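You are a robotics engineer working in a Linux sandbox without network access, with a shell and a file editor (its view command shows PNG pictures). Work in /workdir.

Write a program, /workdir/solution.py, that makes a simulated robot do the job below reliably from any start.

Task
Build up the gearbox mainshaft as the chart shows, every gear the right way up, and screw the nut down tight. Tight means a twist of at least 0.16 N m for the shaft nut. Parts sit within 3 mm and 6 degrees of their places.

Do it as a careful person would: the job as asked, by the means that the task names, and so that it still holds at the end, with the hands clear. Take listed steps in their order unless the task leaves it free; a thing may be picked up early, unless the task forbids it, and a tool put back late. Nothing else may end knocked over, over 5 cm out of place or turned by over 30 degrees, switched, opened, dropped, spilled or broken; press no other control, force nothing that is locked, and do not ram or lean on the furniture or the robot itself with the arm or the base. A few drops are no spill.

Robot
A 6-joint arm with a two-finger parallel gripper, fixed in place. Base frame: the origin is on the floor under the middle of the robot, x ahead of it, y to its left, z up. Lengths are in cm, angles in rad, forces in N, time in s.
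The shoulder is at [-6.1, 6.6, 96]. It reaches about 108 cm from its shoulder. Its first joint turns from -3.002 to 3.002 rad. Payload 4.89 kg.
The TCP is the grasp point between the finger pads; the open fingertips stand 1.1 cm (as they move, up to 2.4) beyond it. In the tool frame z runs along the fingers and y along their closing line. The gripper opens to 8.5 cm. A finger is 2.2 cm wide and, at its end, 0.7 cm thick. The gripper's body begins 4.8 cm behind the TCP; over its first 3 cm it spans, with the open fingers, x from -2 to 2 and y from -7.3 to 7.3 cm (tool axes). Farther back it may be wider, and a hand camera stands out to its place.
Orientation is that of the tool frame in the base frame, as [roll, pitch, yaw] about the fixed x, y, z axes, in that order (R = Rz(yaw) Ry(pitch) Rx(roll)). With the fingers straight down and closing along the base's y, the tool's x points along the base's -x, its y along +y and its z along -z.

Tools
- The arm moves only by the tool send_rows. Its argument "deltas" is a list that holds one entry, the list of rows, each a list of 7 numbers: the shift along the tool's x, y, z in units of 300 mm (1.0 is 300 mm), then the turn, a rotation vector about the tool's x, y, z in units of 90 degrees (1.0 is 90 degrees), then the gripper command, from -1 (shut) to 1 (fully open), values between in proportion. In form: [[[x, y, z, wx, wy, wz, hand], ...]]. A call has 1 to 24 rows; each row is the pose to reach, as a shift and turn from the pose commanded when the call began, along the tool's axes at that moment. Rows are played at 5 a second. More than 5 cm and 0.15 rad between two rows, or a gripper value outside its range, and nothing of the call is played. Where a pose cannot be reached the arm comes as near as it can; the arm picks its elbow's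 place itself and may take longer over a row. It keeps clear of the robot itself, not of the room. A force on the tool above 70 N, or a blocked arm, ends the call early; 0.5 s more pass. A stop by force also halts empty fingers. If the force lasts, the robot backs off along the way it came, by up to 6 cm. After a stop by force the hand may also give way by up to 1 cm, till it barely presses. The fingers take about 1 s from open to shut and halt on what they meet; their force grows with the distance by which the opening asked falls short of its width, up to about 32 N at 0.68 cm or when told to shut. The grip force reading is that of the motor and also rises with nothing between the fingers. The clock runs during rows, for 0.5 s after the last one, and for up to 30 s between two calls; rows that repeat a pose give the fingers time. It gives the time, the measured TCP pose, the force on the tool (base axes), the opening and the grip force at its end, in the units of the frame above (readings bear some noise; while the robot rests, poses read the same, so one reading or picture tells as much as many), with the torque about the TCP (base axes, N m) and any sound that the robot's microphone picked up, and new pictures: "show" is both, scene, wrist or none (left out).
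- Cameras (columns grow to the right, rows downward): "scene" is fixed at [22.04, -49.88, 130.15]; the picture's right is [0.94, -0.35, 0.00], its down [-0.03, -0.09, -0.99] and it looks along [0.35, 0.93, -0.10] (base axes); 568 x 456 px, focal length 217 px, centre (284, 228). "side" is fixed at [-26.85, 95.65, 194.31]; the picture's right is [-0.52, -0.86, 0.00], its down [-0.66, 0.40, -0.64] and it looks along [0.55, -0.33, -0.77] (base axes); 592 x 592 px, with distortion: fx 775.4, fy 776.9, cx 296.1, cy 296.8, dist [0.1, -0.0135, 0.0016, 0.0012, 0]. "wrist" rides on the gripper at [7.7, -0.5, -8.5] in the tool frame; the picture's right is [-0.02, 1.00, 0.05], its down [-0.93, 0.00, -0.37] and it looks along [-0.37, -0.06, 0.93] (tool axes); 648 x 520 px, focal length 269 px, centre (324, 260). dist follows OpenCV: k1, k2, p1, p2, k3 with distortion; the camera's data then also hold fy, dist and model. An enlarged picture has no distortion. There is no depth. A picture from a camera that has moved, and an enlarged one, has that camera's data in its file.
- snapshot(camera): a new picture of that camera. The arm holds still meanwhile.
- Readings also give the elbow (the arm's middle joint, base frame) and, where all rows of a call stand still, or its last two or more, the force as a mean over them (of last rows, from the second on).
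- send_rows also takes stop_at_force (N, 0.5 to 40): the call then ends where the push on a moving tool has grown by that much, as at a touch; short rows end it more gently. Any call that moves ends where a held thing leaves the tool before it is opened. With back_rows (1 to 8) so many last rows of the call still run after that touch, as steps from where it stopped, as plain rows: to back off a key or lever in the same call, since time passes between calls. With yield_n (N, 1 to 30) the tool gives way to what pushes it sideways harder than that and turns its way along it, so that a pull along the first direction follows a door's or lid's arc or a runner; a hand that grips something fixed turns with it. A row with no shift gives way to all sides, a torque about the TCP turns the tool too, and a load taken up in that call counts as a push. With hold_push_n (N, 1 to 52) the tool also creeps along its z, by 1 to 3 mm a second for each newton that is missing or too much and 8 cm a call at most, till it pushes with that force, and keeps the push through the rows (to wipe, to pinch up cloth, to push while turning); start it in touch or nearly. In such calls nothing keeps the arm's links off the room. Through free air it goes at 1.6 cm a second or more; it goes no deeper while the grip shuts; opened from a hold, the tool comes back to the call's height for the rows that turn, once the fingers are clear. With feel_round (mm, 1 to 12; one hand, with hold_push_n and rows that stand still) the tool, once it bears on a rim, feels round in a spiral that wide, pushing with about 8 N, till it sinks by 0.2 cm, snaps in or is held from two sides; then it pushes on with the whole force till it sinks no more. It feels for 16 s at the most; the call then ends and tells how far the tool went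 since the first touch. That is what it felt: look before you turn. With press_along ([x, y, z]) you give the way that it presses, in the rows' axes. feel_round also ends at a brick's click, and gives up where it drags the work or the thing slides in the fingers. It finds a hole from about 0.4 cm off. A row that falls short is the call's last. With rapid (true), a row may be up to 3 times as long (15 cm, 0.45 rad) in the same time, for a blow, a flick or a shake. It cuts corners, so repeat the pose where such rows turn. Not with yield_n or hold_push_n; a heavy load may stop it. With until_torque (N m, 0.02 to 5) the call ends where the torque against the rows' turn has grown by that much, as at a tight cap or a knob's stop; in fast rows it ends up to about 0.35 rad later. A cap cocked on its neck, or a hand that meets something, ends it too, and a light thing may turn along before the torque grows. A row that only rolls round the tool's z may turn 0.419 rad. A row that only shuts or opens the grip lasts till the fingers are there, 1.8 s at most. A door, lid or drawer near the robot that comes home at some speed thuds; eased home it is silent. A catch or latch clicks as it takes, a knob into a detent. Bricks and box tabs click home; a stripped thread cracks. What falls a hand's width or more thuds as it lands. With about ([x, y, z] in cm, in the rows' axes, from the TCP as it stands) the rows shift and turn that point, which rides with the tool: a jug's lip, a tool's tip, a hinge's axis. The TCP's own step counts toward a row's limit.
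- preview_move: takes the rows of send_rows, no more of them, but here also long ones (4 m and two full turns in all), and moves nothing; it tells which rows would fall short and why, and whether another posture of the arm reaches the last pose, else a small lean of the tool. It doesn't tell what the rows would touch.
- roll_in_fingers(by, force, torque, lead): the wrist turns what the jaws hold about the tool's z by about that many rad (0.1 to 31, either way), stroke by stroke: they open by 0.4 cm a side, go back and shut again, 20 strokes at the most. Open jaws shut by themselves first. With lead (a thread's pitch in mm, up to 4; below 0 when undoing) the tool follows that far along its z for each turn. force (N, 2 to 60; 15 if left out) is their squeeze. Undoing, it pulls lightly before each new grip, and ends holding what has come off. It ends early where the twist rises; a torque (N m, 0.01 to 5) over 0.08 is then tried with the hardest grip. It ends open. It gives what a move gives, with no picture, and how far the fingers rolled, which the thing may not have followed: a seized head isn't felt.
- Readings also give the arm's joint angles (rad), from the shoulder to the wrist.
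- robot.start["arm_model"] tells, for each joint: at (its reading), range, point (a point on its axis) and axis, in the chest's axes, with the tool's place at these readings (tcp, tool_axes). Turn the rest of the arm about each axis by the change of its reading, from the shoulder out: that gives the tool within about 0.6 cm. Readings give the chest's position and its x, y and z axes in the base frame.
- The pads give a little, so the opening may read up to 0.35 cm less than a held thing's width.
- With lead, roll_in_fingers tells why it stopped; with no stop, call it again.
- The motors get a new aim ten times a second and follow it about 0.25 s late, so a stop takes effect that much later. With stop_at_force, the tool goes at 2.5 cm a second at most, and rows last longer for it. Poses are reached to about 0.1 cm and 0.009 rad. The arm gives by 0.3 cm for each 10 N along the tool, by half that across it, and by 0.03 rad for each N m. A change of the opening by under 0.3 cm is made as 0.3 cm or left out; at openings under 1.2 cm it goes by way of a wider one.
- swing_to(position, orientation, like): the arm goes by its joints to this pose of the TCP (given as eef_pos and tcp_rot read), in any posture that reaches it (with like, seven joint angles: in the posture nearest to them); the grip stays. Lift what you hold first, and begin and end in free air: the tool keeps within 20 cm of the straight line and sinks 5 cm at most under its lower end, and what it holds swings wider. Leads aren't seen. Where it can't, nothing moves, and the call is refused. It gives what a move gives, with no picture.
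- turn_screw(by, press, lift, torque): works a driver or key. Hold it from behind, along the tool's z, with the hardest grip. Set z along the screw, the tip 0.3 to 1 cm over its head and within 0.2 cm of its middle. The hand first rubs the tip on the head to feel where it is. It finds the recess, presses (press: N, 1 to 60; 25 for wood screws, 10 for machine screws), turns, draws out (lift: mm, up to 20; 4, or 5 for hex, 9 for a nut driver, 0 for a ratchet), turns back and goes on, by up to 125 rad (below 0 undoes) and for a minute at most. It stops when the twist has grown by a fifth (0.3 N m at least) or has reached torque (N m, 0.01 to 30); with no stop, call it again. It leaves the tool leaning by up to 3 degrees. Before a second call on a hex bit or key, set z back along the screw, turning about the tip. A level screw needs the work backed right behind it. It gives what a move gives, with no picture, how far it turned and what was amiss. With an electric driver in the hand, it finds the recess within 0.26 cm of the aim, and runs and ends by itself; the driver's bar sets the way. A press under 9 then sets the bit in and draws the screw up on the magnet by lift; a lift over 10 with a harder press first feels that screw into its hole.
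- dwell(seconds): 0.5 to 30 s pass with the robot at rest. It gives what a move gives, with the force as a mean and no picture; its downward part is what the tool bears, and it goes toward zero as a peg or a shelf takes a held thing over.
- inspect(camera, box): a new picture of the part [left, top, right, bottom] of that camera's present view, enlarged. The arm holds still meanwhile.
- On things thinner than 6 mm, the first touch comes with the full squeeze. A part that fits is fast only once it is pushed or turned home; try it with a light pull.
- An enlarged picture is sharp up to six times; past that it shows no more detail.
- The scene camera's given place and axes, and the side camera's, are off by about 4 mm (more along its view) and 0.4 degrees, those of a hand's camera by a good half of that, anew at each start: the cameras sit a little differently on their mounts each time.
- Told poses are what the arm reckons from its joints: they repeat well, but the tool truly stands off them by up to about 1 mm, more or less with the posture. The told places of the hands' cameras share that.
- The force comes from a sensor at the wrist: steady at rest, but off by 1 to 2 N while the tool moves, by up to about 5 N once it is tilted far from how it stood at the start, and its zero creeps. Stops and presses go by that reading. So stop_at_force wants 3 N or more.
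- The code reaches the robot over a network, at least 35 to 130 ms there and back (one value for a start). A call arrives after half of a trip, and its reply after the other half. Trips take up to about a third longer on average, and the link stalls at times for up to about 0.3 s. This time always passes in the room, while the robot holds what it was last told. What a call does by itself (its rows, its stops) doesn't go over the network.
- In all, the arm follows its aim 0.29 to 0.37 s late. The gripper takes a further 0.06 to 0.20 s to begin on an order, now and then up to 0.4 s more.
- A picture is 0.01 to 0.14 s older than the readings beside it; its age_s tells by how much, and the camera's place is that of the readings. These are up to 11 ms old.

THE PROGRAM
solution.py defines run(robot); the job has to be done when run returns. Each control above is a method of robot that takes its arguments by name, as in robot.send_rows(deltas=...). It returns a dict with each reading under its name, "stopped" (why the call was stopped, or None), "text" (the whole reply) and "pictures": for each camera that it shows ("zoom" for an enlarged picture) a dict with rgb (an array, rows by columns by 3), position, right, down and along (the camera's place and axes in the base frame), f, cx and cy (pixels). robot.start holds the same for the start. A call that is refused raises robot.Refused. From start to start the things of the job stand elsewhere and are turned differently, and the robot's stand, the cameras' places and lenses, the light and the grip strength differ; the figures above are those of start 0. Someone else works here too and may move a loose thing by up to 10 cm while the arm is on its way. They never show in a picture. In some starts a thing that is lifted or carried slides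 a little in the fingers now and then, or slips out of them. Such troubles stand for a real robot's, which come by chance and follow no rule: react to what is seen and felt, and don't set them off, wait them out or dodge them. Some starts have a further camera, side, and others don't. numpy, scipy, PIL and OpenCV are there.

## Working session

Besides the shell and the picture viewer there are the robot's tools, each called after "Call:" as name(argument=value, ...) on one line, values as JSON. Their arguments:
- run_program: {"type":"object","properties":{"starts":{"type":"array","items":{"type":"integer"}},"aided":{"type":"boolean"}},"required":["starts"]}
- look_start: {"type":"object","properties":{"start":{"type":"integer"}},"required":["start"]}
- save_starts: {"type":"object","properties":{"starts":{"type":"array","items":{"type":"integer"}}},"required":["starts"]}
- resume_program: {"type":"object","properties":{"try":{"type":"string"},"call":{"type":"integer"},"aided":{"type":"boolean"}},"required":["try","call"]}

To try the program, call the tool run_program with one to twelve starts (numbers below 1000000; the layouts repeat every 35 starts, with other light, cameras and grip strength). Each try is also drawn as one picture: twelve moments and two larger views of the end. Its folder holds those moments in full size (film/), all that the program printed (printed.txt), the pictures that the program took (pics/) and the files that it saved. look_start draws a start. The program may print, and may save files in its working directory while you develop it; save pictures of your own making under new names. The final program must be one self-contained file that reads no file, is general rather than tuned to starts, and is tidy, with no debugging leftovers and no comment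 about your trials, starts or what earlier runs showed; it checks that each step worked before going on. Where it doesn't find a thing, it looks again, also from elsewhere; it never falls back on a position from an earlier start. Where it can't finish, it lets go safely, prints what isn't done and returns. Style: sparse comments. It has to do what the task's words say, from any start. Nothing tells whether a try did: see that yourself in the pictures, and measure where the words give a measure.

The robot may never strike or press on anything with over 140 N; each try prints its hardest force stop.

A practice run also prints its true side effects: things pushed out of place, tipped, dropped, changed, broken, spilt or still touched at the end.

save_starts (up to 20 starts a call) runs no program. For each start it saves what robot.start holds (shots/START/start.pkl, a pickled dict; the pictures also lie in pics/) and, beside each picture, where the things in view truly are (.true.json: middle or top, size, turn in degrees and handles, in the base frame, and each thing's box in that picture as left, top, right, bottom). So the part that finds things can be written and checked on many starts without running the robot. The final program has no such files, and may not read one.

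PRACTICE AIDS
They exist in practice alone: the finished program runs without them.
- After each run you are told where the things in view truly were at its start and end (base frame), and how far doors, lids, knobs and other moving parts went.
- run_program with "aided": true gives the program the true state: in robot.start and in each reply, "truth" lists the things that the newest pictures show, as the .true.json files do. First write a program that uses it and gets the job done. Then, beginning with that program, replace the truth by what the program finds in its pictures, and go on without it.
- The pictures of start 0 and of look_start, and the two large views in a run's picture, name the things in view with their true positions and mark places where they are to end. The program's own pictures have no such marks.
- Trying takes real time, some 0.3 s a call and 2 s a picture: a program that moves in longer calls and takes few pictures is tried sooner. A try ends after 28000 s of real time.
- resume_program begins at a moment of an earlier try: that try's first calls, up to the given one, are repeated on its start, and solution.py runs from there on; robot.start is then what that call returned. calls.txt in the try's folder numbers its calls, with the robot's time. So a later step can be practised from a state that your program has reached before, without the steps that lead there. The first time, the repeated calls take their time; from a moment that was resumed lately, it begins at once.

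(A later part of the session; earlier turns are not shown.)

```bash
cd /workdir && cat dev/motion.py dev/vision0.py dev/parts.py
```

```text
import itertools
from collections import Counter

import numpy as np
import cv2
from scipy.optimize import least_squares
from scipy.sparse.csgraph import dijkstra
from scipy.spatial import Delaunay
from scipy.spatial.transform import Rotation as Rot

UP = np.array([0., 0., 1.])
SHOULDER = np.array([6., 0., 96.])
STIFFNESS = 67.
Q_LOW = np.array([-1.7, -1.6, 0.12, -1.1, 0.3, -2.9])
Q_HIGH = np.array([2.12, 1.9, 2.7, 4.7, 2.48, 2.9])


def heading(a):
    return np.array([np.cos(a), np.sin(a), 0.])


def wrap(a):
    return (a + np.pi) % (2 * np.pi) - np.pi


def tool(azimuth, lean=0.):
    """Tool axes with level jaws, the fingers leaning toward the azimuth and the camera behind them."""
    z = np.sin(lean) * heading(azimuth) - np.cos(lean) * UP
    y = heading(azimuth + np.pi / 2)
    return np.column_stack([np.cross(y, z), y, z])


def tip(width):
    """How far the fingertips stand beyond the TCP."""
    return np.sqrt(5.715 ** 2 - (width / 2 - 0.53) ** 2) - 3.27


def radial(p):
    """Azimuth of the arm's plane when its wrist is over p."""
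    d = np.asarray(p)[:2] - SHOULDER[:2]
    return np.arctan2(d[1], d[0]) - np.arcsin(min(1., 13.4 / np.hypot(*d)))


def leeway(q):
    """How much farther the upper arm may lean back before the arm meets its mast or folds onto itself."""
    mast = np.interp(q[0], (-0.85, -0.65, 0.25, 0.45, 0.6, 1.3, 2.12), (-0.2, -0.75, -0.75, -0.45, -0.27, -0.23, 0.1))
    return q[1] - max(mast, q[2] - 2.95)


def inverse(p, R):
    """Elbow-up joint angles for a tool pose, or None."""
    z = R[:, 2]
    wrist = p - 24.2 * z
    q1 = radial(wrist)
    u, v = heading(q1), heading(q1 + np.pi / 2)
    n = np.cross(z, v)
    n /= np.linalg.norm(n) + 1e-9
    k = wrist - 10 * n - SHOULDER
    a, b = k @ u, k[2]
    c = (a * a + b * b - 42.5 ** 2 - 39.2 ** 2) / (2 * 42.5 * 39.2)
    if abs(c) > 1 or abs(k @ v - 13.4) > 0.01 or np.linalg.norm(p - SHOULDER) < 28:
        return None
    q3 = np.arccos(c)
    q2 = np.arctan2(a, b) - np.arctan2(39.2 * np.sin(q3), 42.5 + 39.2 * c)
    q4 = wrap(q2 + q3 + np.pi / 2 - np.arctan2(n @ u, n[2]) - 1.8) + 1.8
    q6 = np.arctan2(np.cross(R[:, 0], n) @ z, -n @ R[:, 0])
    q = np.array([q1, q2, q3, q4, np.arccos(np.clip(z @ v, -1, 1)), q6])
    return q if np.all((q > Q_LOW) & (q < Q_HIGH)) and leeway(q) > 0.02 else None


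def forward(q):
    """TCP, tool axes and the links as capsules (end, end, radius)."""
    u, v = heading(q[0]), heading(q[0] + np.pi / 2)
    elbow = SHOULDER + 42.5 * (np.sin(q[1]) * u + np.cos(q[1]) * UP)
    k = elbow + 39.2 * (np.sin(q[1] + q[2]) * u + np.cos(q[1] + q[2]) * UP)
    a = q[1] + q[2] - q[3]
    n = np.cos(a) * u - np.sin(a) * UP
    knee = k + 13.4 * v
    wrist = knee + 10 * n
    z = np.cos(q[4]) * v + np.sin(q[4]) * np.cross(v, n)
    x = -np.cos(q[5]) * n - np.sin(q[5]) * np.cross(z, n)
    links = [(SHOULDER + 13.8 * v, elbow + 13.8 * v, 6.5), (elbow - 2 * v, elbow + 16 * v, 6.5),
             (elbow, k, 6.8), (k, knee, 5.5), (knee - 2 * n, wrist, 5.5), (wrist - 3 * z, wrist + 11 * z, 4.3)]
    return wrist + 24.2 * z, np.column_stack([x, np.cross(z, x), z]), links


def grid(*spans, pitch=0.9):
    axes = [np.linspace(a, b, int(np.ceil(abs(b - a) / pitch)) + 1) for a, b in spans]
    return np.array(list(itertools.product(*axes)))


def hand_points(width, eye, eye_axes):
    """Points on the gripper and its camera, in the tool frame."""
    h, t = width / 2, tip(width)
    back = [(h + 0.75, t, 1.1), (h + 1.3, t - 1.2, 0.7), (h + 1.4, t - 3.5, 1.1), (h + 3.05, t - 4.3, 1.4),
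            (h + 3.1, t - 5.4, 1.4), (6.5 + 0.2 * h, -8., 1.4), (4., -9.5, 1.4)]
    knuckle = [(h + 1.4, t - 4.2, 1.95), (1.5, -7., 1.95)]
    finger = [grid((-1.1, 1.1), (h, h + 0.7), (t - 3.75, t), pitch=0.75)]
    for line in (back, knuckle):
        for a, b in zip(line, line[1:]):
            finger += [[(s * x, y, z) for y, z, x in np.linspace(a, b, 4)] for s in (-1, 1)]
    finger = np.vstack(finger)
    ring = np.arange(16) * np.pi / 8
    body = [np.c_[3.8 * np.cos(ring), 3.8 * np.sin(ring), np.full(16, z)] for z in (-9.6, -11.5, -13.5)]
    cube = eye + grid((-1.3, 1.3), (-1.3, 1.3), (-2.6, 0.), pitch=1.3) @ eye_axes.T
    return np.vstack([finger, finger * [1, -1, 1], *body, cube, np.linspace(eye - [0, 0, 0.8], [3.8, 0, -11.], 5),
                      grid((-1.4, 1.4), (-2., 2.), (-4.8, -4.8)), grid((-5.4, -5.4), (-1.8, 1.8), (-11.7, -7.9))])


class Room:
    """The bench top, upright blocks with round ends, and the chart."""

    def __init__(self, top):
        self.top = top
        self.blocks = {}
        self.chart = None

    def put(self, key, a, b, radius, top, bottom=0.):
        self.blocks[key] = np.r_[a[:2], b[:2], radius, top, bottom]

    def distance(self, points, skip=()):
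        d = np.full(len(points), 99.) if 'bench' in skip else points[:, 2] - self.top
        rows = [b for key, b in self.blocks.items() if key not in skip and b[5] > points[:, 2].min() - 8]
        if rows:
            B = np.array(rows)
            span = B[:, 2:4] - B[:, :2]
            rel = points[:, None, :2] - B[:, :2]
            along = np.clip((rel * span).sum(-1) / ((span ** 2).sum(-1) + 1e-9), 0, 1)
            side = np.linalg.norm(rel - along[..., None] * span, axis=-1) - B[:, 4]
            above = np.maximum(points[:, 2:] - B[:, 5], B[:, 6] - points[:, 2:])
            gap = np.hypot(np.maximum(side, 0), np.maximum(above, 0)) + np.minimum(np.maximum(side, above), 0)
            d = np.minimum(d, gap.min(1))
        if self.chart is not None:
            d = np.minimum(d, (points @ self.chart[:, :3].T - self.chart[:, 3]).max(1))
        return d

    def put_chart(self, foot, away, half_width):
        across = np.cross(UP, away)
        front = 0.49 * UP - 0.87 * away
        self.chart = np.array([np.r_[n, n @ foot + reach] for n, reach in
                               ((front, 0), (across, half_width), (-across, half_width), (UP, 27.5), (away, 25))])


class Blocked(Exception):
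    pass


class Arm:
    def __init__(self, robot):
        self.robot = robot
        self.read(robot.start)
        self.aim = self.p, self.R
        self.opening = min(self.width, 8.5)
        self.load = np.zeros((0, 3))
        camera = robot.start['pictures']['wrist']
        self.eye = self.R.T @ (camera['position'] - self.p)
        self.eye_axes = self.R.T @ np.column_stack([camera['right'], camera['down'], camera['along']])
        self.shapes = {}
        self.room = None

    def read(self, reply):
        self.reply = reply
        self.p = np.array(reply['eef_pos'], float)
        self.R = Rot.from_euler('xyz', reply['tcp_rot']).as_matrix()
        self.q = np.delete(reply['joint angles'], 2)
        self.force = np.array(reply.get('mean force', reply['contact_force']), float)
        self.width = reply['gripper_width']
        return reply

    def shape(self, width):
        key = round(float(width), 1)
        if key not in self.shapes:
            self.shapes[key] = hand_points(key, self.eye, self.eye_axes)
        return self.shapes[key]

    def clearance(self, q, width, skip=(), load=None):
        """Least distance from the room: of the hand and its load, and of the links less a margin."""
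        p, R, links = forward(q)
        points = self.shape(width) if load is None else np.vstack([self.shape(width), load])
        spots = np.vstack([np.linspace(a, b, 12) for a, b, _ in links])
        radii = np.repeat([r for _, _, r in links], 12) + 1.
        reach = np.minimum(self.room.distance(spots, ('bench',)), spots[:, 2] - self.room.top + 3 * ('bench' in skip))
        return min(self.room.distance(p + points @ R.T, skip).min(), (reach - radii).min())

    def send(self, poses, **options):
        """Plays tool poses; returns False if the call was stopped or fell short. Moves that feel for a touch are straight."""
        for k in range(0, len(poses), 24):
            p0, R0 = self.aim
            rows = [[*(R0.T @ (p - p0) / 30), *(Rot.from_matrix(R0.T @ R).as_rotvec() / (np.pi / 2)),
                     float(np.clip(self.opening / 4.25 - 1, -1, 1))] for p, R in poses[k:k + 24]]
            reply = self.read(self.robot.send_rows(deltas=[np.array(rows).tolist()], **options))
            p, R = self.aim = poses[k:k + 24][-1]
            if reply['stopped'] or 'out of reach' in reply['text']:
                way = (p - p0) / (np.linalg.norm(p - p0) + 1e-9)
                self.aim = (p0 + way * (way @ (self.p - p0)), R) if "on the row's line" in reply['text'] else (self.p, self.R)
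                return False
        return True

    def line(self, p=None, R=None, step=4., rest=0, **options):
        p0, R0 = self.aim
        p, R = p0 if p is None else np.asarray(p, float), R0 if R is None else R
        turn = Rot.from_matrix(R0.T @ R).as_rotvec()
        n = int(max(np.linalg.norm(p - p0) / step, np.linalg.norm(turn) / 0.13)) + 1
        poses = [(p0 + (p - p0) * s, R0 @ Rot.from_rotvec(turn * s).as_matrix()) for s in np.arange(1, n + 1) / n]
        return self.send(poses + poses[-1:] * rest, **options)

    def jaws(self, width, rest=2):
        self.opening = width
        return self.line(rest=rest)

    def way_is_free(self, a, b, margin):
        n = int(np.abs((b - a) * [90, 80, 55, 35, 30, 10]).sum() / 2.) + 1
        steps = [a + (b - a) * k / n for k in sorted(range(1, n + 1), key=lambda k: -(k & -k))]
        return all(leeway(q) > min(leeway(a) - 0.01, 0) and self.clearance(q, self.width, load=self.load) > margin for q in steps)

    def plan(self, goal):
        """Joint waypoints to the goal: straight if that is free, else by raised and drawn-in poses."""
        start = self.q
        margin = min(2., *(self.clearance(q, self.width, load=self.load) - 0.3 for q in (start, goal)))
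        nodes = [start, goal]
        for q in (start, goal, (start + goal) / 2):
            p, R, _ = forward(q)
            for rise, back in itertools.product((0, 6, 14, 24, 34), (0, 10, 22, 36)):
                via = inverse(p + rise * UP - back * heading(q[0]), R)
                if (rise or back) and via is not None and self.clearance(via, self.width, load=self.load) > margin + 0.3:
                    nodes.append(via)
        N = np.array(nodes)
        cost = np.linalg.norm((N[:, None] - N) * [90, 80, 55, 35, 30, 10], axis=-1) + 6
        np.fill_diagonal(cost, 0)
        free = set()
        while True:
            length, before = dijkstra(cost, indices=0, return_predecessors=True)
            if not np.isfinite(length[1]):
                raise Blocked('no free way for the arm')
            route = [1]
            while route[0]:
                route.insert(0, before[route[0]])
            for i, j in zip(route, route[1:]):
                if (i, j) not in free and not self.way_is_free(N[i], N[j], margin):
                    cost[i, j] = cost[j, i] = np.inf
                    break
                free.add((i, j))
            else:
                return N[route]

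    def travel(self, p, R, rest=1):
        """Goes round what the room holds; where it is stopped, it backs off and returns False."""
        goal = inverse(p, R)
        if goal is None:
            raise Blocked('pose out of reach')
        if np.linalg.norm(self.p - self.aim[0]) > 0.15:
            self.aim = self.p, self.R
        route, poses = self.plan(goal), [self.aim]
        for a, b in zip(route, route[1:]):
            for n in itertools.count(2):
                leg = [forward(q)[:2] for q in np.linspace(a, b, n)]
                if all(np.linalg.norm(f[0] - g[0]) < 4.3 and np.trace(f[1].T @ g[1]) > 1 + 2 * np.cos(0.13) for f, g in zip(leg, leg[1:])):
                    break
            poses += leg[1:] + leg[-1:]
        if self.send(poses[1:-1] + [(p, R)] * rest):
            return True
        say('TRAVEL STOPPED')  #DEV
        reached = np.argmin([np.linalg.norm(pose[0] - self.p) for pose in poses])
        self.line(*poses[max(reached - 2, 0)], step=2.)
        return False


class View:
    """A picture with its camera; mount is the camera's shift and turn off its told pose, screens are solids that may hide things."""

    def __init__(self, picture, mount=np.zeros(6), screens=()):
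        self.screens = screens
        self.told = np.array(picture['position'], float), np.column_stack([picture[k] for k in ('right', 'down', 'along')])
        self.f, self.centre = picture['f'], np.array([picture['cx'], picture['cy']])
        self.size = np.array(picture['rgb'].shape[1::-1])
        self.rgb = cv2.GaussianBlur(np.float32(picture['rgb']), (0, 0), 0.7) + 20
        self.adjust(mount)

    def adjust(self, mount):
        self.eye = self.told[0] + self.told[1] @ mount[:3]
        self.axes = self.told[1] @ Rot.from_rotvec(mount[3:]).as_matrix()

    def project(self, points):
        d = (points - self.eye) @ self.axes
        return self.centre + self.f * d[..., :2] / np.maximum(d[..., 2:], 1e-3)

    def scale(self, points):
        return self.f / np.maximum((points - self.eye) @ self.axes[:, 2], 1.)

    def shows(self, pixels, margin=2):
        return np.all((pixels > margin) & (pixels < self.size - margin), axis=-1)

    def sample(self, pixels):
        flat = np.float32(np.clip(pixels, -9, 9999)).reshape(-1, pixels.shape[-2], 2) - 0.5
        return cv2.remap(self.rgb, flat, None, cv2.INTER_LINEAR, borderMode=cv2.BORDER_REPLICATE).reshape(*pixels.shape[:-1], 3)

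    def tones(self, points):
        pixels = self.project(points)
        return np.log(self.sample(pixels)), self.shows(pixels)

    def normals(self, points, tangents):
        pixels = self.project(points)
        way = self.project(points + 0.01 * tangents) - pixels
        return pixels, way[:, ::-1] * [1, -1] / (np.linalg.norm(way, axis=1, keepdims=True) + 1e-9)

    def nearest_edges(self, pixels, normals, reach):
        """Offset along the normal, and strength, of the likeliest edge within reach of each pixel."""
        steps = np.arange(-int(reach.max()) - 3, int(reach.max()) + 4)
        line = pixels[:, None] + steps[:, None] * normals[:, None]
        strip = sum(self.sample(line + k * normals[:, None, ::-1] * [1, -1]) for k in (-1.2, 0, 1.2)) / 3
        slope = np.linalg.norm(strip[:, 2:] - strip[:, :-2], axis=-1)
        before, here, after = slope[:, :-2], slope[:, 1:-1], slope[:, 2:]
        strength = saturate(here / np.linalg.norm(strip[:, 2:-2], axis=-1)) * (here >= before) * (here > after)
        offset = steps[2:-2] + (after - before) / np.maximum(2 * (2 * here - before - after), 1e-3)
        best = np.arange(len(pixels)), (strength * np.maximum(1 - (offset / reach[:, None]) ** 2, 0)).argmax(1)
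        return offset[best], strength[best] * (np.abs(offset[best]) < reach)


def saturate(contrast):
    return contrast ** 2 / (contrast ** 2 + 0.07 ** 2)


def circle(n):
    a = np.arange(n) * 2 * np.pi / n
    return np.c_[np.cos(a), np.sin(a), np.zeros(n)]


class Lathe:
    """A solid of revolution. Its profile runs (radius, height, edge weight) up the bore, over the top and down outside."""
< truncated lines 330-535 >
...umsum(votes).argmax()].mean(0) - 0.7 * out)
    return ends


class Kind:
    """A part's shape, and its grip: width, height of the pads' low corner and of the contact over the foot."""

    def __init__(self, name, profile, grip, teeth=None, hexagon=False, inverted=False):
        self.name, self.grip, self.teeth, self.inverted = name, grip, teeth, inverted
        self.shape = Lathe(profile, hexagon)
        self.bore, self.radius, self.height = self.shape.profile[:, 0].min(), *self.shape.profile[:, :2].max(0)

    def entry(self, seat):
        """The height at which the bore gets snug, and its play on the shaft just above."""
        if self.bore < 1:
            return 27.55, 0.
        height = 21.7 if self.bore < 1.3 else 14.35 if self.bore < 1.5 else seat + (3.4 if self.bore < 2 else 0.55)
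        return height, self.bore - (0.8 if height > 21 else 1.2 if height > 14 else 1.4)


def bore(radius, height, bevel=0.12):
    return [(radius + bevel, 0, 1), (radius, bevel, 0.5), (radius, height - bevel, 0.5), (radius + bevel, height, 1)]


def ring(inner, outer, height, bevel=0.1, seal=()):
    return (bore(inner, height, bevel) + [(r, height, 1) for r in seal] + [(outer, height - 0.03, 1), (outer, 0.03, 0.4)]
            + [(r, 0, 1) for r in seal[::-1]])


def plain_gear(inner, boss, outer):
    return bore(inner, 2.2) + [(boss, 2.18, 1), (boss, 1.2, 0.4), (outer, 1.2, -1), (outer, 0, -1)]


def cone_gear(outer):
    return bore(1.725, 3.4) + [(2.045, 3.4, 1), (2.25, 3.1, 0.3), (2.25, 2.55, 0.3), (2.6, 2.5, -1), (2.6, 2.2, -1),
                               (outer, 2.2, -1), (outer, 0.85, -1), (2.3, 0.85, 0.4), (2.3, 0.02, 1)]


def mirrored(profile):
    height = max(z for _, z, _ in profile)
    points = [(r, height - z, weight) for r, z, weight in profile]
    return points[3::-1] + points[:3:-1]


HUB = [(1.545, 0.3, 1), (1.425, 0.42, 0.5), (1.425, 1.38, 0.5), (1.545, 1.5, 1), (2.855, 1.5, 0.4), (2.855, 1.68, 0.4),
       (2.97, 1.8, 1), (3.2, 1.8, 1), (3.2, 1.3, 0.3), (3.05, 1.3, -1), (3.05, 0.5, -1), (3.2, 0.5, 0.3), (3.2, 0, 0.4),
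       (2.855, 0, -1), (2.855, 0.3, -1)]
KINDS = {kind.name: kind for kind in (
    Kind('large bearing', ring(1.425, 2.9, 1.4, 0.12, (1.905, 2.52)), (5.8, 0.15, 0.8)),
    Kind('thrust washer', ring(1.425, 2.4, 0.4), (4.8, -0.5, 0.2)),
    Kind('gear bush', ring(1.425, 1.7, 3.4, 0.07), (3.4, 0.9, 2.2)),
    Kind('first gear', cone_gear(4.55), (4.5, 2.58, 2.9), teeth=41),
    Kind('baulk ring', bore(2.3, 0.8, 0.1) + [(2.65, 0.77, 1), (2.65, 0.4, -1), (2.65, 0.03, 0.4)], (5.3, 0.1, 0.5)),
    Kind('synchro hub', HUB, (6.4, 0.15, 1.)),
    Kind('second gear', mirrored(cone_gear(3.95)), (7.85, 0.6, 1.9), teeth=35),
    Kind('third gear', plain_gear(1.225, 2., 3.55), (7.05, 0.15, 0.7), teeth=32),
    Kind('wide spacer', ring(1.225, 1.6, 1.6), (3.2, 0.15, 0.9)),
    Kind('fourth gear', plain_gear(1.225, 2., 3.05), (6.05, 0.15, 0.7), teeth=27),
    Kind('blue shim', ring(1.225, 1.9, 0.4), (3.8, -0.45, 0.2)),
    Kind('small bearing', ring(1.225, 2.35, 1.2, 0.12, (1.7, 1.975)), (4.7, 0.15, 0.7)),
    Kind('narrow spacer', ring(0.825, 1.4, 1.), (2.8, 0.15, 0.6)),
    Kind('fifth gear', plain_gear(0.825, 1.6, 2.55), (5.05, 0.15, 0.7), teeth=23),
    Kind('lock washer', ring(0.825, 1.5, 0.4), (3., -0.3, 0.2)),
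    Kind('shaft nut', [(0.82, 0, 0.4), (0.82, 1.3, 1), (1.35, 1.3, 1), (1.35, 0, 0.4)], (2.7, 0.3, 0.8), hexagon=True))}
UPTURNED = [Kind(name, mirrored(KINDS[name].shape.profile.tolist()), grip, KINDS[name].teeth, inverted=True) for name, grip in (
    ('first gear', (4.6, 2.62, 3.)), ('second gear', (7.85, 0.6, 1.55)), ('third gear', (7.05, 0.7, 1.55)),
    ('fourth gear', (6.05, 0.7, 1.55)), ('fifth gear', (5.05, 0.7, 1.55)))]
FORMS = [*KINDS.values(), *UPTURNED]

# The chart's order, with the height over the bench at which each part comes to rest.
CHART = [('large bearing', 4.4), ('thrust washer', 5.8), ('gear bush', 6.2), ('first gear', 6.2), ('baulk ring', 8.75),
         ('synchro hub', 9.3), ('baulk ring', 10.8), ('gear bush', 10.8), ('second gear', 10.8), ('thrust washer', 14.2),
         ('third gear', 14.6), ('wide spacer', 16.8), ('fourth gear', 18.4), ('blue shim', 20.6), ('small bearing', 21.),
         ('narrow spacer', 22.2), ('fifth gear', 23.2), ('lock washer', 25.4), ('shaft nut', 26.9)]
NUT_HOME, NUT_PITCH, NUT_TORQUE = 26., 1.5, 0.3
SHAFT = Lathe([(0, 28, 0), (0.5, 28, 1), (0.8, 27.55, 0), (0.8, 25.8, 1), (0.8, 22.2, 0.3), (1.2, 21.7, 0), (1.2, 14.6, 0.3),
               (1.4, 14.35, 0), (1.4, 4.4, 0.3), (2, 4.4, -1), (2, 2.5, -1), (3.58, 2.5, 0.3), (3.58, 1.2, -1), (0, 1.2, 0)])
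SHAFT_TOP = 28.
PLATE = 12., 15., 0.85
RAIL_TOP = 1.2
LEVEL = np.eye(3)


def turned(angle, tilt=0.):
    return Rot.from_euler('yz', [tilt, angle]).as_matrix()


STANCES = [turned(angle, tilt) for tilt in np.linspace(0, np.pi / 2, 8)
           for angle in np.linspace(0, 2 * np.pi, int(28 * np.sin(tilt)) + 1, endpoint=False)]


class Thing:
    """A part with the place of its foot and its axes; askew if it doesn't lie flat on the bench or on a rail."""

    def __init__(self, kind, p, R=LEVEL, askew=False):
        self.kind, self.p, self.R, self.askew = kind, p, R, askew
        self.match = self.evidence = 0.

    @property
    def middle(self):
        return self.p + self.R[:, 2] * self.kind.height / 2

    def points(self):
        return self.p + np.vstack([r * circle(24) + z * UP for r, z, _ in self.kind.shape.profile]) @ self.R.T

    def reverse(self):
        """Takes the other face for the foot."""
        self.kind, self.p, self.R = KINDS[self.kind.name], self.p + self.kind.height * self.R[:, 2], self.R @ turned(0, np.pi)

    def play(self, height, tilt=0.):
        """How far the pose of a part at rest may be off."""
        tilt = max(tilt, 0.05 * (self.kind.height < 0.5))
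        return [1, 1, height + tilt, tilt, tilt, self.kind.shape.hexagon]

    def search(self, view, shifts, slack):
        support = self.kind.shape.support(view, self.p, self.R, shifts, slack)
        self.p, self.match = self.p + shifts[support.argmax()], support.max()
        return self

    def fit(self, view, freedom, reaches):
        self.p, self.R, _, _ = self.kind.shape.fit([view], self.p, self.R, freedom, reaches)
        return self.judge(view)

    def settle(self, view):
        """Refines a rough pose whose tilt is in doubt too."""
        kind, best, shifts = self.kind, self, sheet(np.zeros(3), 0.24, 0.08).reshape(-1, 3) @ view.axes.T
        for step in (0.12, 0.06):
            frames = [best.R @ Rot.from_rotvec(step * way).as_matrix() for way in (0 * UP, *circle(6))]
            frames += [best.R @ turned(angle) for angle in np.radians([15, 30, 45]) if kind.shape.hexagon]
            best = max((Thing(kind, best.middle - R[:, 2] * kind.height / 2, R).search(view, shifts, 0.06) for R in frames), key=lambda thing: thing.match)
        return best.fit(view, best.play(0.6, 0.15), (0.16, 0.12, 0.08, 0.05))

    def count_teeth(self, view):
        """How plainly the rim shows this gear's number of teeth; the gaps may look dark on the near side and bright on the far."""
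        n, profile, eye = self.kind.teeth, self.kind.shape.profile, (view.eye - self.p) @ self.R
        rim = profile[profile[:, 0].argmax(), 1] * UP + (self.kind.radius - 0.2) * circle(256)
        waves = np.fft.rfft(view.tones(self.p + rim @ (self.R @ turned(np.arctan2(eye[1], eye[0]))).T)[0], axis=0)
        share = np.linalg.norm([waves[n], (waves[n - 1] + waves[n + 1]) / np.sqrt(2)]) / (np.linalg.norm(waves[18:48]) + 1e-3)
        return np.clip((share ** 2 - 0.3) / 0.4, 0, 1)

    def judge(self, view):
        """Sets match, the share of the outline that the picture shows, and evidence, which also grows with its length."""
        kind = self.kind
        _, pixels, normals, weights, _ = kind.shape.seen(view, self.p, self.R)
        if len(pixels) < 40:
            self.match = self.evidence = 0.
            return self
        tolerance = np.hypot(0.6, 0.03 * view.scale(self.p))
        offset, _ = view.nearest_edges(pixels, normals, np.full(len(pixels), 2 * tolerance))
        spots = pixels + offset[:, None] * normals
        across, along = (np.linalg.norm(np.log(view.sample(spots + 1.3 * way) / view.sample(spots - 1.3 * way)), axis=-1) / 1.7
                         for way in (normals, normals[:, ::-1] * [1, -1]))
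        votes = saturate(np.maximum(across - along, 0)) / (1 + (offset / tolerance) ** 4)
        if kind.teeth and (view.eye - self.p) @ self.R[:, 2] > 15:
            votes, weights = np.r_[votes, self.count_teeth(view)], np.r_[weights, 150]
        self.match, self.evidence = votes @ weights / weights.sum(), (votes - 0.35) @ weights / 72
        return self


def edge_field(view, points):
    """The edges over a sheet of points, as complex numbers of twice their normal's angle."""
    tones, shown = view.tones(points)
    dy, dx = np.gradient(cv2.GaussianBlur(tones, (0, 0), 0.6), axis=(0, 1))
    slope = (dx + 1j * dy) ** 2
    power = np.abs(slope).sum(-1) + 1e-9
    return shown * slope.sum(-1) / power * saturate(np.sqrt(power))


def round_spots(view, centre, half):
    """Middles of the circles that a square of the bench shows, the plainest first."""
    pitch = 0.06
    points = sheet(centre + 1.8 * UP, half, pitch)
    field, response = edge_field(view, points), 0
    for radius in (0.87, 1.28, 1.48, 1.64, 1.78, 2., 2.35, 2.95):
        x, y, _ = np.moveaxis(sheet(np.zeros(3), radius + 0.08, pitch), -1, 0)
        kernel = annulus(radius - 0.08, radius + 0.08, pitch) * np.exp(2j * np.arctan2(y, x))
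        response = np.maximum(response, spread(field.real, kernel.real) + spread(field.imag, kernel.imag))
    peaks = (response > 0.25) & (response == cv2.dilate(response, np.ones((15, 15))))
    return points[peaks][np.argsort(-response[peaks])]


def identify(view, spot, bench, kinds=FORMS):
    """The part, lying flat on the bench or on a rail, that best explains the view round a spot."""
    ray, shifts = (spot - view.eye) / (spot - view.eye)[2], sheet(np.zeros(3), 0.48, 0.08).reshape(-1, 3)
    things = [Thing(kind, spot + (bench + base + kind.height - spot[2]) * ray - kind.height * UP, turned(angle)).search(view, shifts, 0.05)
              for kind in kinds for base in ((0, RAIL_TOP) if kind.height < 0.5 else (0,))
              for angle in (np.radians([0, 15, 30, 45]) if kind.shape.hexagon else (0,))]
    best = max(thing.match for thing in things)
    things = [thing.fit(view, thing.play(0.04), (0.12, 0.08, 0.05)) for thing in things if thing.match >= 0.7 * best]
    return max(things, key=lambda thing: thing.evidence - 0.4 * thing.kind.inverted)


def tumbled(view, name, centres, half):
    """Poses, at any tilt and the likeliest first, that the named part may have in squares round the centres."""
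    pitch, margin, found = 0.18, 40, []
    for centre in centres:
        level = centre + 1.5 * UP
        size = 2 * round(half / pitch) + 1
        field = edge_field(view, sheet(level, (size // 2 + margin) * pitch, pitch / 3))
        maps = np.float32([cv2.dilate(np.maximum((field * 1j ** (-k / 2)).real, 0), annulus(0, 2.3, 1).astype(bool).view(np.uint8))
                           for k in range(8)])[:, ::3, ::3]
        windows = np.lib.stride_tricks.sliding_window_view(maps - 0.5 * np.roll(maps, 4, axis=0), (size, size), axis=(1, 2))
        things, scores = [], []
        for kind, R in itertools.product([kind for kind in FORMS if kind.name == name], STANCES):
            R = R @ turned(np.pi / 6) if kind.shape.hexagon else R
            p = centre + (kind.radius * abs(R[2, 0]) + kind.height / 2 * R[2, 2]) * UP - kind.height / 2 * R[:, 2]
            points, tangents, weights, _ = kind.shape.outline((view.eye - p) @ R, 36)
            rays = p - view.eye + np.array([points, points + 0.01 * tangents]) @ R.T
            spots = (rays / rays[..., 2:] * (level - view.eye)[2] + view.eye - level) @ [1, 1j, 0] / pitch
            bins = np.int32(np.round(np.angle((spots[1] - spots[0]) * 1j) * 8 / np.pi)) % 8
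            rows, columns = np.int32(np.clip(np.round([spots[0].imag, spots[0].real]) + margin, 0, 2 * margin))
            things.append((kind, p, R))
            scores.append(np.tensordot(np.float32(weights), windows[bins, rows, columns], 1) / (weights.sum() + 20))
        scores = np.array(scores)
        best = scores.max(0)
        for row, column in np.argwhere(best == cv2.dilate(best, np.ones((9, 9)))):
            near = np.s_[max(row - 3, 0):row + 4, max(column - 3, 0):column + 4]
            shifts, local = sheet(np.zeros(3), size // 2 * pitch, pitch)[near].reshape(-1, 3), scores[(..., *near)].reshape(len(things), -1)
            found.append((best[row, column], [Thing(things[k][0], things[k][1] + shifts[local[k].argmax()], things[k][2])
                                              for k in np.argsort(-local.max(1))[:6]]))
    things = [thing.settle(view) for _, group in sorted(found, key=lambda peak: -peak[0])[:2 + len(centres)] for thing in group]
    return sorted(things, key=lambda thing: -thing.evidence)


def locate(views, name, spot, half):
    """Poses of the named part near a spot, by how well two views agree on them."""
    things = []
    for first, second in (views, views[::-1]):
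        flat = [identify(first, middle, spot[2], [kind]) for middle in round_spots(first, spot, half + 3.5)[:2] for kind in FORMS if kind.name == name]
        for rough in [thing for thing in flat if thing.match > 0.6] + tumbled(first, name, [spot], half)[:8]:
            along = np.linspace(-0.1, 0.04, 57)[:, None] * (rough.p - first.eye)
            rough.search(second, along, 0.05)
            p, R, _, _ = rough.kind.shape.fit(views, rough.p, rough.R, rough.play(0.5, 0.15), (0.12, 0.1, 0.08, 0.06, 0.05, 0.04))
            things.append(min((Thing(rough.kind, p, R, True).judge(view) for view in views), key=lambda thing: thing.evidence))
    return sorted(things, key=lambda thing: -thing.evidence)


def find_held(view, kind, foot, axes):
    """The part between the pads, where it may have slid and tilted."""
    pivot = kind.grip[2] * UP
    shifts = (grid((-0.4, 0.4), (0, 0), (-0.8, 0.8), pitch=0.04) * [2, 1, 1]) @ axes.T
    things = []
    for tilt in np.radians(np.arange(-54, 55, 1.5)):
        R = axes @ turned(0, tilt)
        things.append(Thing(kind, foot + (axes - R) @ pivot, R).search(view, shifts, 0.03))

    def merit(thing):
        return thing.match - 0.1 * np.linalg.norm(thing.p - foot) - 0.3 * abs(thing.R[:, 2] @ axes[:, 0])

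    def best(things):
        return max((thing.fit(view, [0.2, 0.05, 0.2, 0, 0.05, 0], (0.15, 0.1, 0.07, 0.05, 0.04, 0.03)) for thing in things), key=merit)

    rough = best(sorted(things, key=merit)[-8:] + things[35:38] + [Thing(kind, foot, axes)])
    return best(Thing(kind, rough.p + step * (rough.p + axes @ pivot - view.eye), rough.R) for step in (-0.03, -0.015, 0, 0.015, 0.03))
```

```bash
cd /workdir && sed -n 55,275p dev/vision0.py
```

```text
    return contrast ** 2 / (contrast ** 2 + 0.07 ** 2)


def circle(n):
    a = np.arange(n) * 2 * np.pi / n
    return np.c_[np.cos(a), np.sin(a), np.zeros(n)]


class Lathe:
    """A solid of revolution. Its profile runs (radius, height, edge weight) up the bore, over the top and down outside."""

    def __init__(self, profile, hexagon=False):
        self.profile = np.array(profile, float)
        self.hexagon = hexagon
        self.reach = np.hypot(*self.profile[:, :2].T).max()

    def hides(self, points, eye):
        (r, z), (dr, dz) = self.profile[:, :2].T, (np.roll(self.profile, -1, 0) - self.profile)[:, :2].T
        ray = (eye - points) / np.linalg.norm(eye - points, axis=1, keepdims=True)
        rise = np.where(np.abs(ray[:, 2:]) < 1e-4, 1e-4, ray[:, 2:])
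        slope = (ray[:, :2] / rise)[:, None]
        start, span = points[:, None, :2] + (z - points[:, 2:])[..., None] * slope, dz[:, None] * slope
        a, b, c = (span ** 2).sum(-1) - dr ** 2 + 1e-12, (start * span).sum(-1) - r * dr, (start ** 2).sum(-1) - r ** 2
        s = (-b + np.array([[[-1]], [[1]]]) * np.sqrt(np.maximum(b * b - a * c, 0))) / a
        return ((b * b > a * c) & (s > 0) & (s < 1) & ((z + s * dz - points[:, 2:]) / rise > 0.04)).any(axis=(0, 2))

    def outline(self, eye, n=72):
        """Visible edge points for an eye in the solid's own frame: points, tangents, weights, profile index."""
        pieces, ring, flats = [], circle(n), circle(12)[1::2]
        for k, ((r, z, weight), (r2, z2, weight2)) in enumerate(zip(self.profile, np.roll(self.profile, -1, 0))):
            out = flats[(ring @ flats.T).argmax(1)] if self.hexagon and r > 1 else ring
            if weight > 0:
                pieces.append((r * ring / (ring * out).sum(1, keepdims=True) + z * UP, np.cross(UP, out), weight, k))
            if min(weight, weight2) < 0 or z - z2 <= 0.25:
                continue
            s = np.linspace(0.1, 0.9, int(np.clip((z - z2) * n / 6, 3, n / 3)))[:, None]
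            grazing = (r + (eye[2] - z) * (r2 - r) / (z2 - z)) / (np.hypot(*eye[:2]) + 1e-9)
            if self.hexagon:
                pieces += [(1.155 * r * corner + z * s * UP, UP + 0 * s, 1 - eye[2] ** 2 / (eye @ eye), -1 - k) for corner in circle(6)]
            elif abs(grazing) < 0.95:
                for sign in (-1, 1):
                    side = heading(np.arctan2(eye[1], eye[0]) + sign * np.arccos(grazing))
                    way = (r2 - r) * side + (z2 - z) * UP
                    pieces.append(((r + 1e-3) * side + z * UP + s * way, way + 0 * s, 1, -1 - k))
        rows = np.vstack([np.c_[p, t, np.full((len(p), 2), (weight, k))] for p, t, weight, k in pieces])
        rows = rows[~self.hides(rows[:, :3], eye)]
        return rows[:, :3], rows[:, 3:6], rows[:, 6], rows[:, 7].astype(int)

    def seen(self, view, p, R, n=72):
        """The outline as far as it lies in the view, with its pixels and their normals."""
        points, tangents, weights, index = self.outline((view.eye - p) @ R, n)
        pixels, normals = view.normals(p + points @ R.T, tangents @ R.T)
        keep = view.shows(pixels, 4)
        sight = (view.eye - p) / np.linalg.norm(view.eye - p)
        for shape, foot in view.screens:
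            if np.linalg.norm(foot - p - max((foot - p) @ sight, 0) * sight) < shape.reach + self.reach:
                keep &= ~shape.hides(p + points @ R.T - foot, view.eye - foot)
        return points[keep], pixels[keep], normals[keep], weights[keep], index[keep]

    def support(self, view, p, R, shifts, slack):
        """How well the picture's edges bear the outline out, for each of many shifts."""
        points, _, normals, weights, _ = self.seen(view, p, R, 36)
        if not len(points):
            return np.zeros(len(shifts))
        points = p + points @ R.T
        pixels, step = view.project(points + shifts[:, None]), normals * np.maximum(slack * view.scale(points), 1)[:, None]
        a, b = view.sample(pixels - step), view.sample(pixels + step)
        return saturate(np.linalg.norm(a - b, axis=-1) / np.linalg.norm(a + b, axis=-1)) @ weights / weights.sum()

    def fit(self, views, p, R, freedom, reaches, mount=None):
        """Moves the solid till its outline lies on the pictures' edges; with a mount given, the camera too.
        freedom holds the likely size of each shift and turn, along the solid's axes, and of the mount's six."""
        freedom = np.array(freedom, float)
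        free, x = np.flatnonzero(freedom), np.zeros(len(freedom))

        def place(x):
            for view in views if mount is not None else ():
                view.adjust(mount + x[6:])
            return p + R @ x[:3], R @ Rot.from_rotvec(x[3:6]).as_matrix()

        def misses(x):
            at, axes = place(x)
            return np.concatenate([((view.project(at + points @ axes.T) - found) * normals).sum(1) / spread
                                   for view, points, found, normals, spread, _ in matches])

        for reach in reaches:
            matches, total = [], 0
            at, axes = place(x)
            for view in views:
                points, pixels, normals, weights, _ = self.seen(view, at, axes)
                if len(points):
                    window = np.maximum(reach * view.scale(at + points @ axes.T), 1.5)
                    offset, strength = view.nearest_edges(pixels, normals, window)
                    matches.append((view, points, pixels + offset[:, None] * normals, normals, window / 2, weights * strength))
                    total += weights.sum()
            if not matches:
                return p, R, 0., x
            for _ in range(2):
                miss = misses(x)
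                weight = np.concatenate([m[-1] for m in matches]) / (1 + miss ** 2 / 2) ** 2
                J = np.column_stack([(misses(x + 1e-3 * freedom * (np.arange(len(x)) == k)) - miss) / 1e-3 for k in free])
                H = J.T * weight / 10
                x[free] -= freedom[free] * np.linalg.solve(H @ J + np.eye(len(free)), H @ miss + x[free] / freedom[free])
        return *place(x), weight.sum() / total, x


def sheet(centre, half, pitch):
    """A level square of points."""
    steps = np.arange(-round(half / pitch), round(half / pitch) + 1) * pitch
    return centre + np.stack([*np.meshgrid(steps, steps), np.zeros((len(steps),) * 2)], axis=-1)


def annulus(inner, outer, pitch):
    r = np.linalg.norm(sheet(np.zeros(3), outer, pitch), axis=-1)
    kernel = np.float32((r >= inner) & (r <= outer))
    return kernel / kernel.sum()


def spread(image, kernel):
    return cv2.filter2D(np.float32(image), -1, kernel, borderType=cv2.BORDER_CONSTANT)


def spot_plate(views, height):
    """Where a hand-sized red patch lies amid green."""
    points = sheet(np.r_[SHOULDER[:2], height], 115, 1.)
    total = np.zeros(points.shape[:2])
    for view in views:
        tones, shown = view.tones(points)
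        r, g, b = np.moveaxis(tones - np.log(np.median(view.rgb / view.rgb[..., 1:2], axis=(0, 1))), -1, 0)
        red, green = shown & (r - g > 0.25), shown & (2 * g - r - b > 0.1) & (g - r > 0.05)
        around = annulus(11, 18, 1.)
        cover = spread(shown, around) + 0.1
        total += np.maximum(spread(red, annulus(0, 6, 1.)) - 3 * spread(red, around) / cover, 0) * spread(green, around) / cover
    return points[np.unravel_index(total.argmax(), total.shape)] if total.max() > 0.12 else None


def measure_plate(views, guess):
    """Middle of the plate's top and the way of its short side, by where its red ends in each view."""
    corners = np.array([(-1, -1, 0), (1, -1, 0), (1, 1, 0), (-1, 1, 0), (-1, -1, 0)]) * PLATE / 2
    rim = np.vstack([np.linspace(a, b, 12)[1:-1] for a, b in zip(corners, corners[1:])])
    inward = np.repeat([(0, 1, 0), (-1, 0, 0), (0, -1, 0), (1, 0, 0)], 10, axis=0)

    def place(middles, angle, slack):
        score = 0
        for view in views:
            (inner, shown), (outer, _) = (view.tones(middles[:, None] + (rim + step * inward) @ turned(angle).T) for step in (slack, -slack))
            score += (shown * np.clip((inner - outer) @ [1, -1, 0] / 0.3, -1, 1)).mean(1) / len(views)
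        return score.max(), angle, middles[score.argmax()]

    def refine(score, angle, middle):
        for half, rise, pitch, turn, slack in ((2, 4, 0.4, 6, 0.55), (0.6, 1.2, 0.12, 3, 0.2)):
            middles = middle + grid((-half, half), (-half, half), (-rise, rise), pitch=pitch)
            score, angle, middle = max(place(middles, angle + step, slack) for step in np.radians(np.linspace(-turn, turn, 9)))
        return score, angle, middle

    rough = sorted(place(sheet(guess, 6, 0.4).reshape(-1, 3), angle, 0.8) for angle in np.radians(np.arange(0, 180, 6)))
    score, angle, middle = max((refine(*choice) for choice in rough[-5:]), key=lambda choice: choice[0])
    return (middle, heading(angle) * np.sign(heading(angle) @ (middle - SHOULDER))) if score > 0.35 else None


def fit_shaft(wide, close, shaft):
    """The match, the shaft's foot and the camera's mount, from wide and close views from several sides."""
    def misses(x):
        top = shaft + 26 * UP + x[:3]
        for view in close:
            view.adjust(np.r_[x[3:], 0, 0, 0])
        return np.r_[np.ravel([(view.project(top) - seen) / view.scale(top) / 0.08 for view, seen in zip(close, sightings)]), x[3:] / 0.5]

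    fits = []
    for span, reach in ((1.8, 0.4), (1.2, 0.25), (0.6, 0.15)):
        sightings = []
        for view in close:
            shifts = sheet(np.zeros(3), span, 0.05).reshape(-1, 3) @ view.axes.T
            sightings.append(view.project(shaft + 26 * UP + shifts[SHAFT.support(view, shaft, LEVEL, shifts, 0.05).argmax()]))
        x = least_squares(misses, least_squares(misses, np.zeros(6), loss='soft_l1').x, loss='cauchy').x
        mount = np.r_[x[3:], 0, 0, 0]
        shaft, _, match, change = SHAFT.fit(wide + close, shaft + x[:3], LEVEL, [1, 1, 1, 0, 0, 0, 0.25, 0.25, 0.4] + [0.005] * 3,
                                            np.geomspace(reach, 0.04, 20), mount)
        fits.append((match, shaft, mount + change[6:]))
    return max(fits, key=lambda fit: fit[0])


def find_chart(views, shaft, way):
    """Middle of the white card's foot, behind the shaft, and the way it leans."""
    corners = np.array([(-21, 0), (21, 0), (21, 30), (-21, 30), (-21, 0)])
    rim = np.vstack([np.linspace(a, b, 12)[1:-1] for a, b in zip(corners, corners[1:])])
    inward = np.repeat([(0, 1), (-1, 0), (0, -1), (1, 0)], 10, axis=0)

    def place(feet, away, slack):
        face, score = np.array([np.cross(UP, away), 0.49 * away + 0.87 * UP]), 0
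        for view in views:
            (inner, shown), (outer, _) = (view.tones(feet[:, None] + (rim + step * inward) @ face) for step in (slack, -slack))
            score += (shown * np.clip((inner - outer)[..., ::2].mean(-1) / 0.2, -1, 1)).sum(1)
        return score.max(), feet[score.argmax()], away

    foot, away = shaft + 22 * way, way
    for half, pitch, turn, slack in ((36, 0.8, 36, 0.7), (2, 0.2, 4, 0.35)):
        feet = sheet(foot, half, pitch).reshape(-1, 3)
        feet = feet[np.abs((feet - foot) @ way) < 14]
        _, foot, away = max((place(feet, turned(angle) @ away, slack) for angle in np.radians(np.linspace(-turn, turn, 25))),
                            key=lambda choice: choice[0])
    return foot, away


def find_rail(views, seats, way):
    """Ends of the brown strip that runs along the given way under the seats of thin parts."""
    middle, ends = seats.mean(0) - 0.8 * UP, []
    for out in (-way, way):
        points = sheet(np.zeros(3), 3.2, 0.2) @ np.array([np.cross(out, UP), out, UP]) + middle + (((seats - middle) @ out).max() + 5) * out
        votes = 0
        for view in views:
            tones, shown = view.tones(points)
            warmth = tones[..., 0] - tones[..., 1]
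            beside = np.maximum(np.median(warmth[:, :6], axis=1), np.median(warmth[:, -6:], axis=1))
            votes += shown.all(1) * ((warmth[:, 9:-9] > beside[:, None] + 0.15).mean(1) - 0.3)
        ends.append(points[np.cumsum(votes).argmax()].mean(0) - 0.7 * out)
    return ends
```

```bash
cd /workdir && cat dev/log.py; cat dev/sub.py; cat dev/lint.py | head -60; grep -n "self.reply\|arm.reply" dev/{motion,vision0,parts,survey,job,log}.py
```

```text
import time as _time, traceback as _tb, pickle as _pk
np.set_printoptions(suppress=True, precision=2, linewidth=250)
_ARM = [None]; _TRUTH = [[]]; _N = [0]
def log(*a):
    with open('log.txt', 'a') as f: print('%6.1f' % (_ARM[0].reply['clock'] if _ARM[0] else 0), *a, file=f)
def say(tag=''):
    A = _ARM[0]; r = A.reply
    skip = ('clock','eef_pos','tcp_rot','contact_force','wrist_torque','gripper_width','grasp_force','joint angles','elbow','chest position','chest axes','mean force',"joints allow a turn about the tool's z of")
    log('  ', tag, '| F', A.force.round(1), 'T', r['wrist_torque'], 'w', A.width, 'g', r['grasp_force'], *[l[:300] for l in r['text'].split('\n') if l.split(':')[0] not in skip])
def true(kind, p, robot=None):
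    T = list(_TRUTH[0])
    for cam in ('scene', 'side') if robot else ():
        if cam in robot.start['pictures']: T += robot.snapshot(camera=cam).get('truth', [])
    t = min((t for t in T if t['name'] == kind.name), key=lambda t: np.linalg.norm(t['centre'] - p), default=None)
    return 'true %s tilt %s' % (np.array(t['centre']) - p - [0, 0, kind.height / 2], t.get('tilt')) if t else ''
def keep(tag, view, *data):
    _N[0] += 1; A = _ARM[0]
    with open('keep.pkl', 'ab') as f: _pk.dump((tag, {k: v for k, v in view.raw.items() if k != 'rgb'}, view.mount, A.p, A.R, A.width, A.reply['clock'], data + (len(view.screens),)), f)
def _wrap(owner, name, show):
    f = owner[name] if isinstance(owner, dict) else getattr(owner, name)
    def g(*a, **k):
        r = f(*a, **k)
        s = show(r, *a, **k)
        if s: log(name, s)
        return r
    owner.__setitem__(name, g) if isinstance(owner, dict) else setattr(owner, name, g)
def _t(t): return t and '%s%s %s tilt %.0f m %.2f e %.2f' % (t.kind.name, '^' * t.kind.inverted, t.p, np.degrees(np.arccos(min(1, t.R[2, 2]))), t.match, t.evidence)
def _init(r, s, robot):
    _ARM[0] = s
    for name in ('inspect', 'snapshot'): _wrap(robot, name, lambda r, **k: _TRUTH.__setitem__(0, r.get('truth') or []))
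_wrap(Arm, '__init__', _init)
_wrap(View, '__init__', lambda r, s, pic, mount=None, screens=None: s.__dict__.update(raw=pic, mount=mount))
_wrap(globals(), 'find_chart', lambda r, v, S, w: '%s rel %s angle %.0f' % (r[0], np.array([w, np.cross(UP, w)]) @ (r[0] - S), np.degrees(np.arcsin(np.cross(w, r[1])[2]))))
_wrap(Bench, 'survey', lambda r, s: 'find_rails ' + str([[(np.array([s.way, np.cross(UP, s.way)])[:, :2] @ (e - s.shaft[:2])).round(1).tolist() for e in (b[:2], b[2:4])] for k, b in s.room.blocks.items() if k[0] == 'rail']))
_wrap(globals(), 'fit_shaft', lambda r, *a: '%.2f' % r[0])
_wrap(Bench, 'measure_shaft', lambda r, s, *a: '%s %s %s %s' % (r, s.shaft.round(3).tolist(), s.way.round(4).tolist(), s.mount.round(5).tolist()) if r else 'failed')
_wrap(Bench, 'note', lambda r, s, t: _t(t))
def sub(f,*pairs):
    s=open('/workdir/dev/'+f).read()
    for a,b in zip(pairs[::2],pairs[1::2]):
        if isinstance(a,tuple):
            i=s.index(a[0]); j=s.index(a[1],i) if a[1] else len(s); s=s[:i]+b+s[j:]; continue
        assert s.count(a)==1,(f,a,s.count(a))
        s=s.replace(a,b)
    open('/workdir/dev/'+f,'w').write(s)
import ast,sys,builtins,symtable,re
src=open(sys.argv[1]).read()
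top=symtable.symtable(src,'s','exec')
G={s.get_name() for s in top.get_symbols() if s.is_assigned() or s.is_imported() or s.is_namespace()}
used=set()
def walk(t):
    for s in t.get_symbols():
        n=s.get_name()
        if s.is_global() and s.is_referenced():
            used.add(n)
            if n not in G and not hasattr(builtins,n): print('undefined',n,'in',t.get_name())
        if t.get_type()=='function' and s.is_local() and not s.is_referenced() and n not in('_','self') and not any(n in [x.get_name() for x in c.get_symbols()] for c in t.get_children()): print('unused local',n,'in',t.get_name())
    for c in t.get_children(): walk(c)
walk(top)
print('unused globals',G-used)
tree=ast.parse(src)
attrs={n.attr for n in ast.walk(tree) if isinstance(n,ast.Attribute) and isinstance(n.ctx,ast.Load)}
for c in tree.body:
    if isinstance(c,ast.ClassDef):
        for f in c.body:
            if isinstance(f,ast.FunctionDef) and f.name not in attrs and f.name!='__init__': print('unused method',c.name,f.name)
print('unused attrs',{n.attr for n in ast.walk(tree) if isinstance(n,ast.Attribute) and isinstance(n.ctx,ast.Store)}-attrs)
dev/motion.py:162:        self.reply = reply
```

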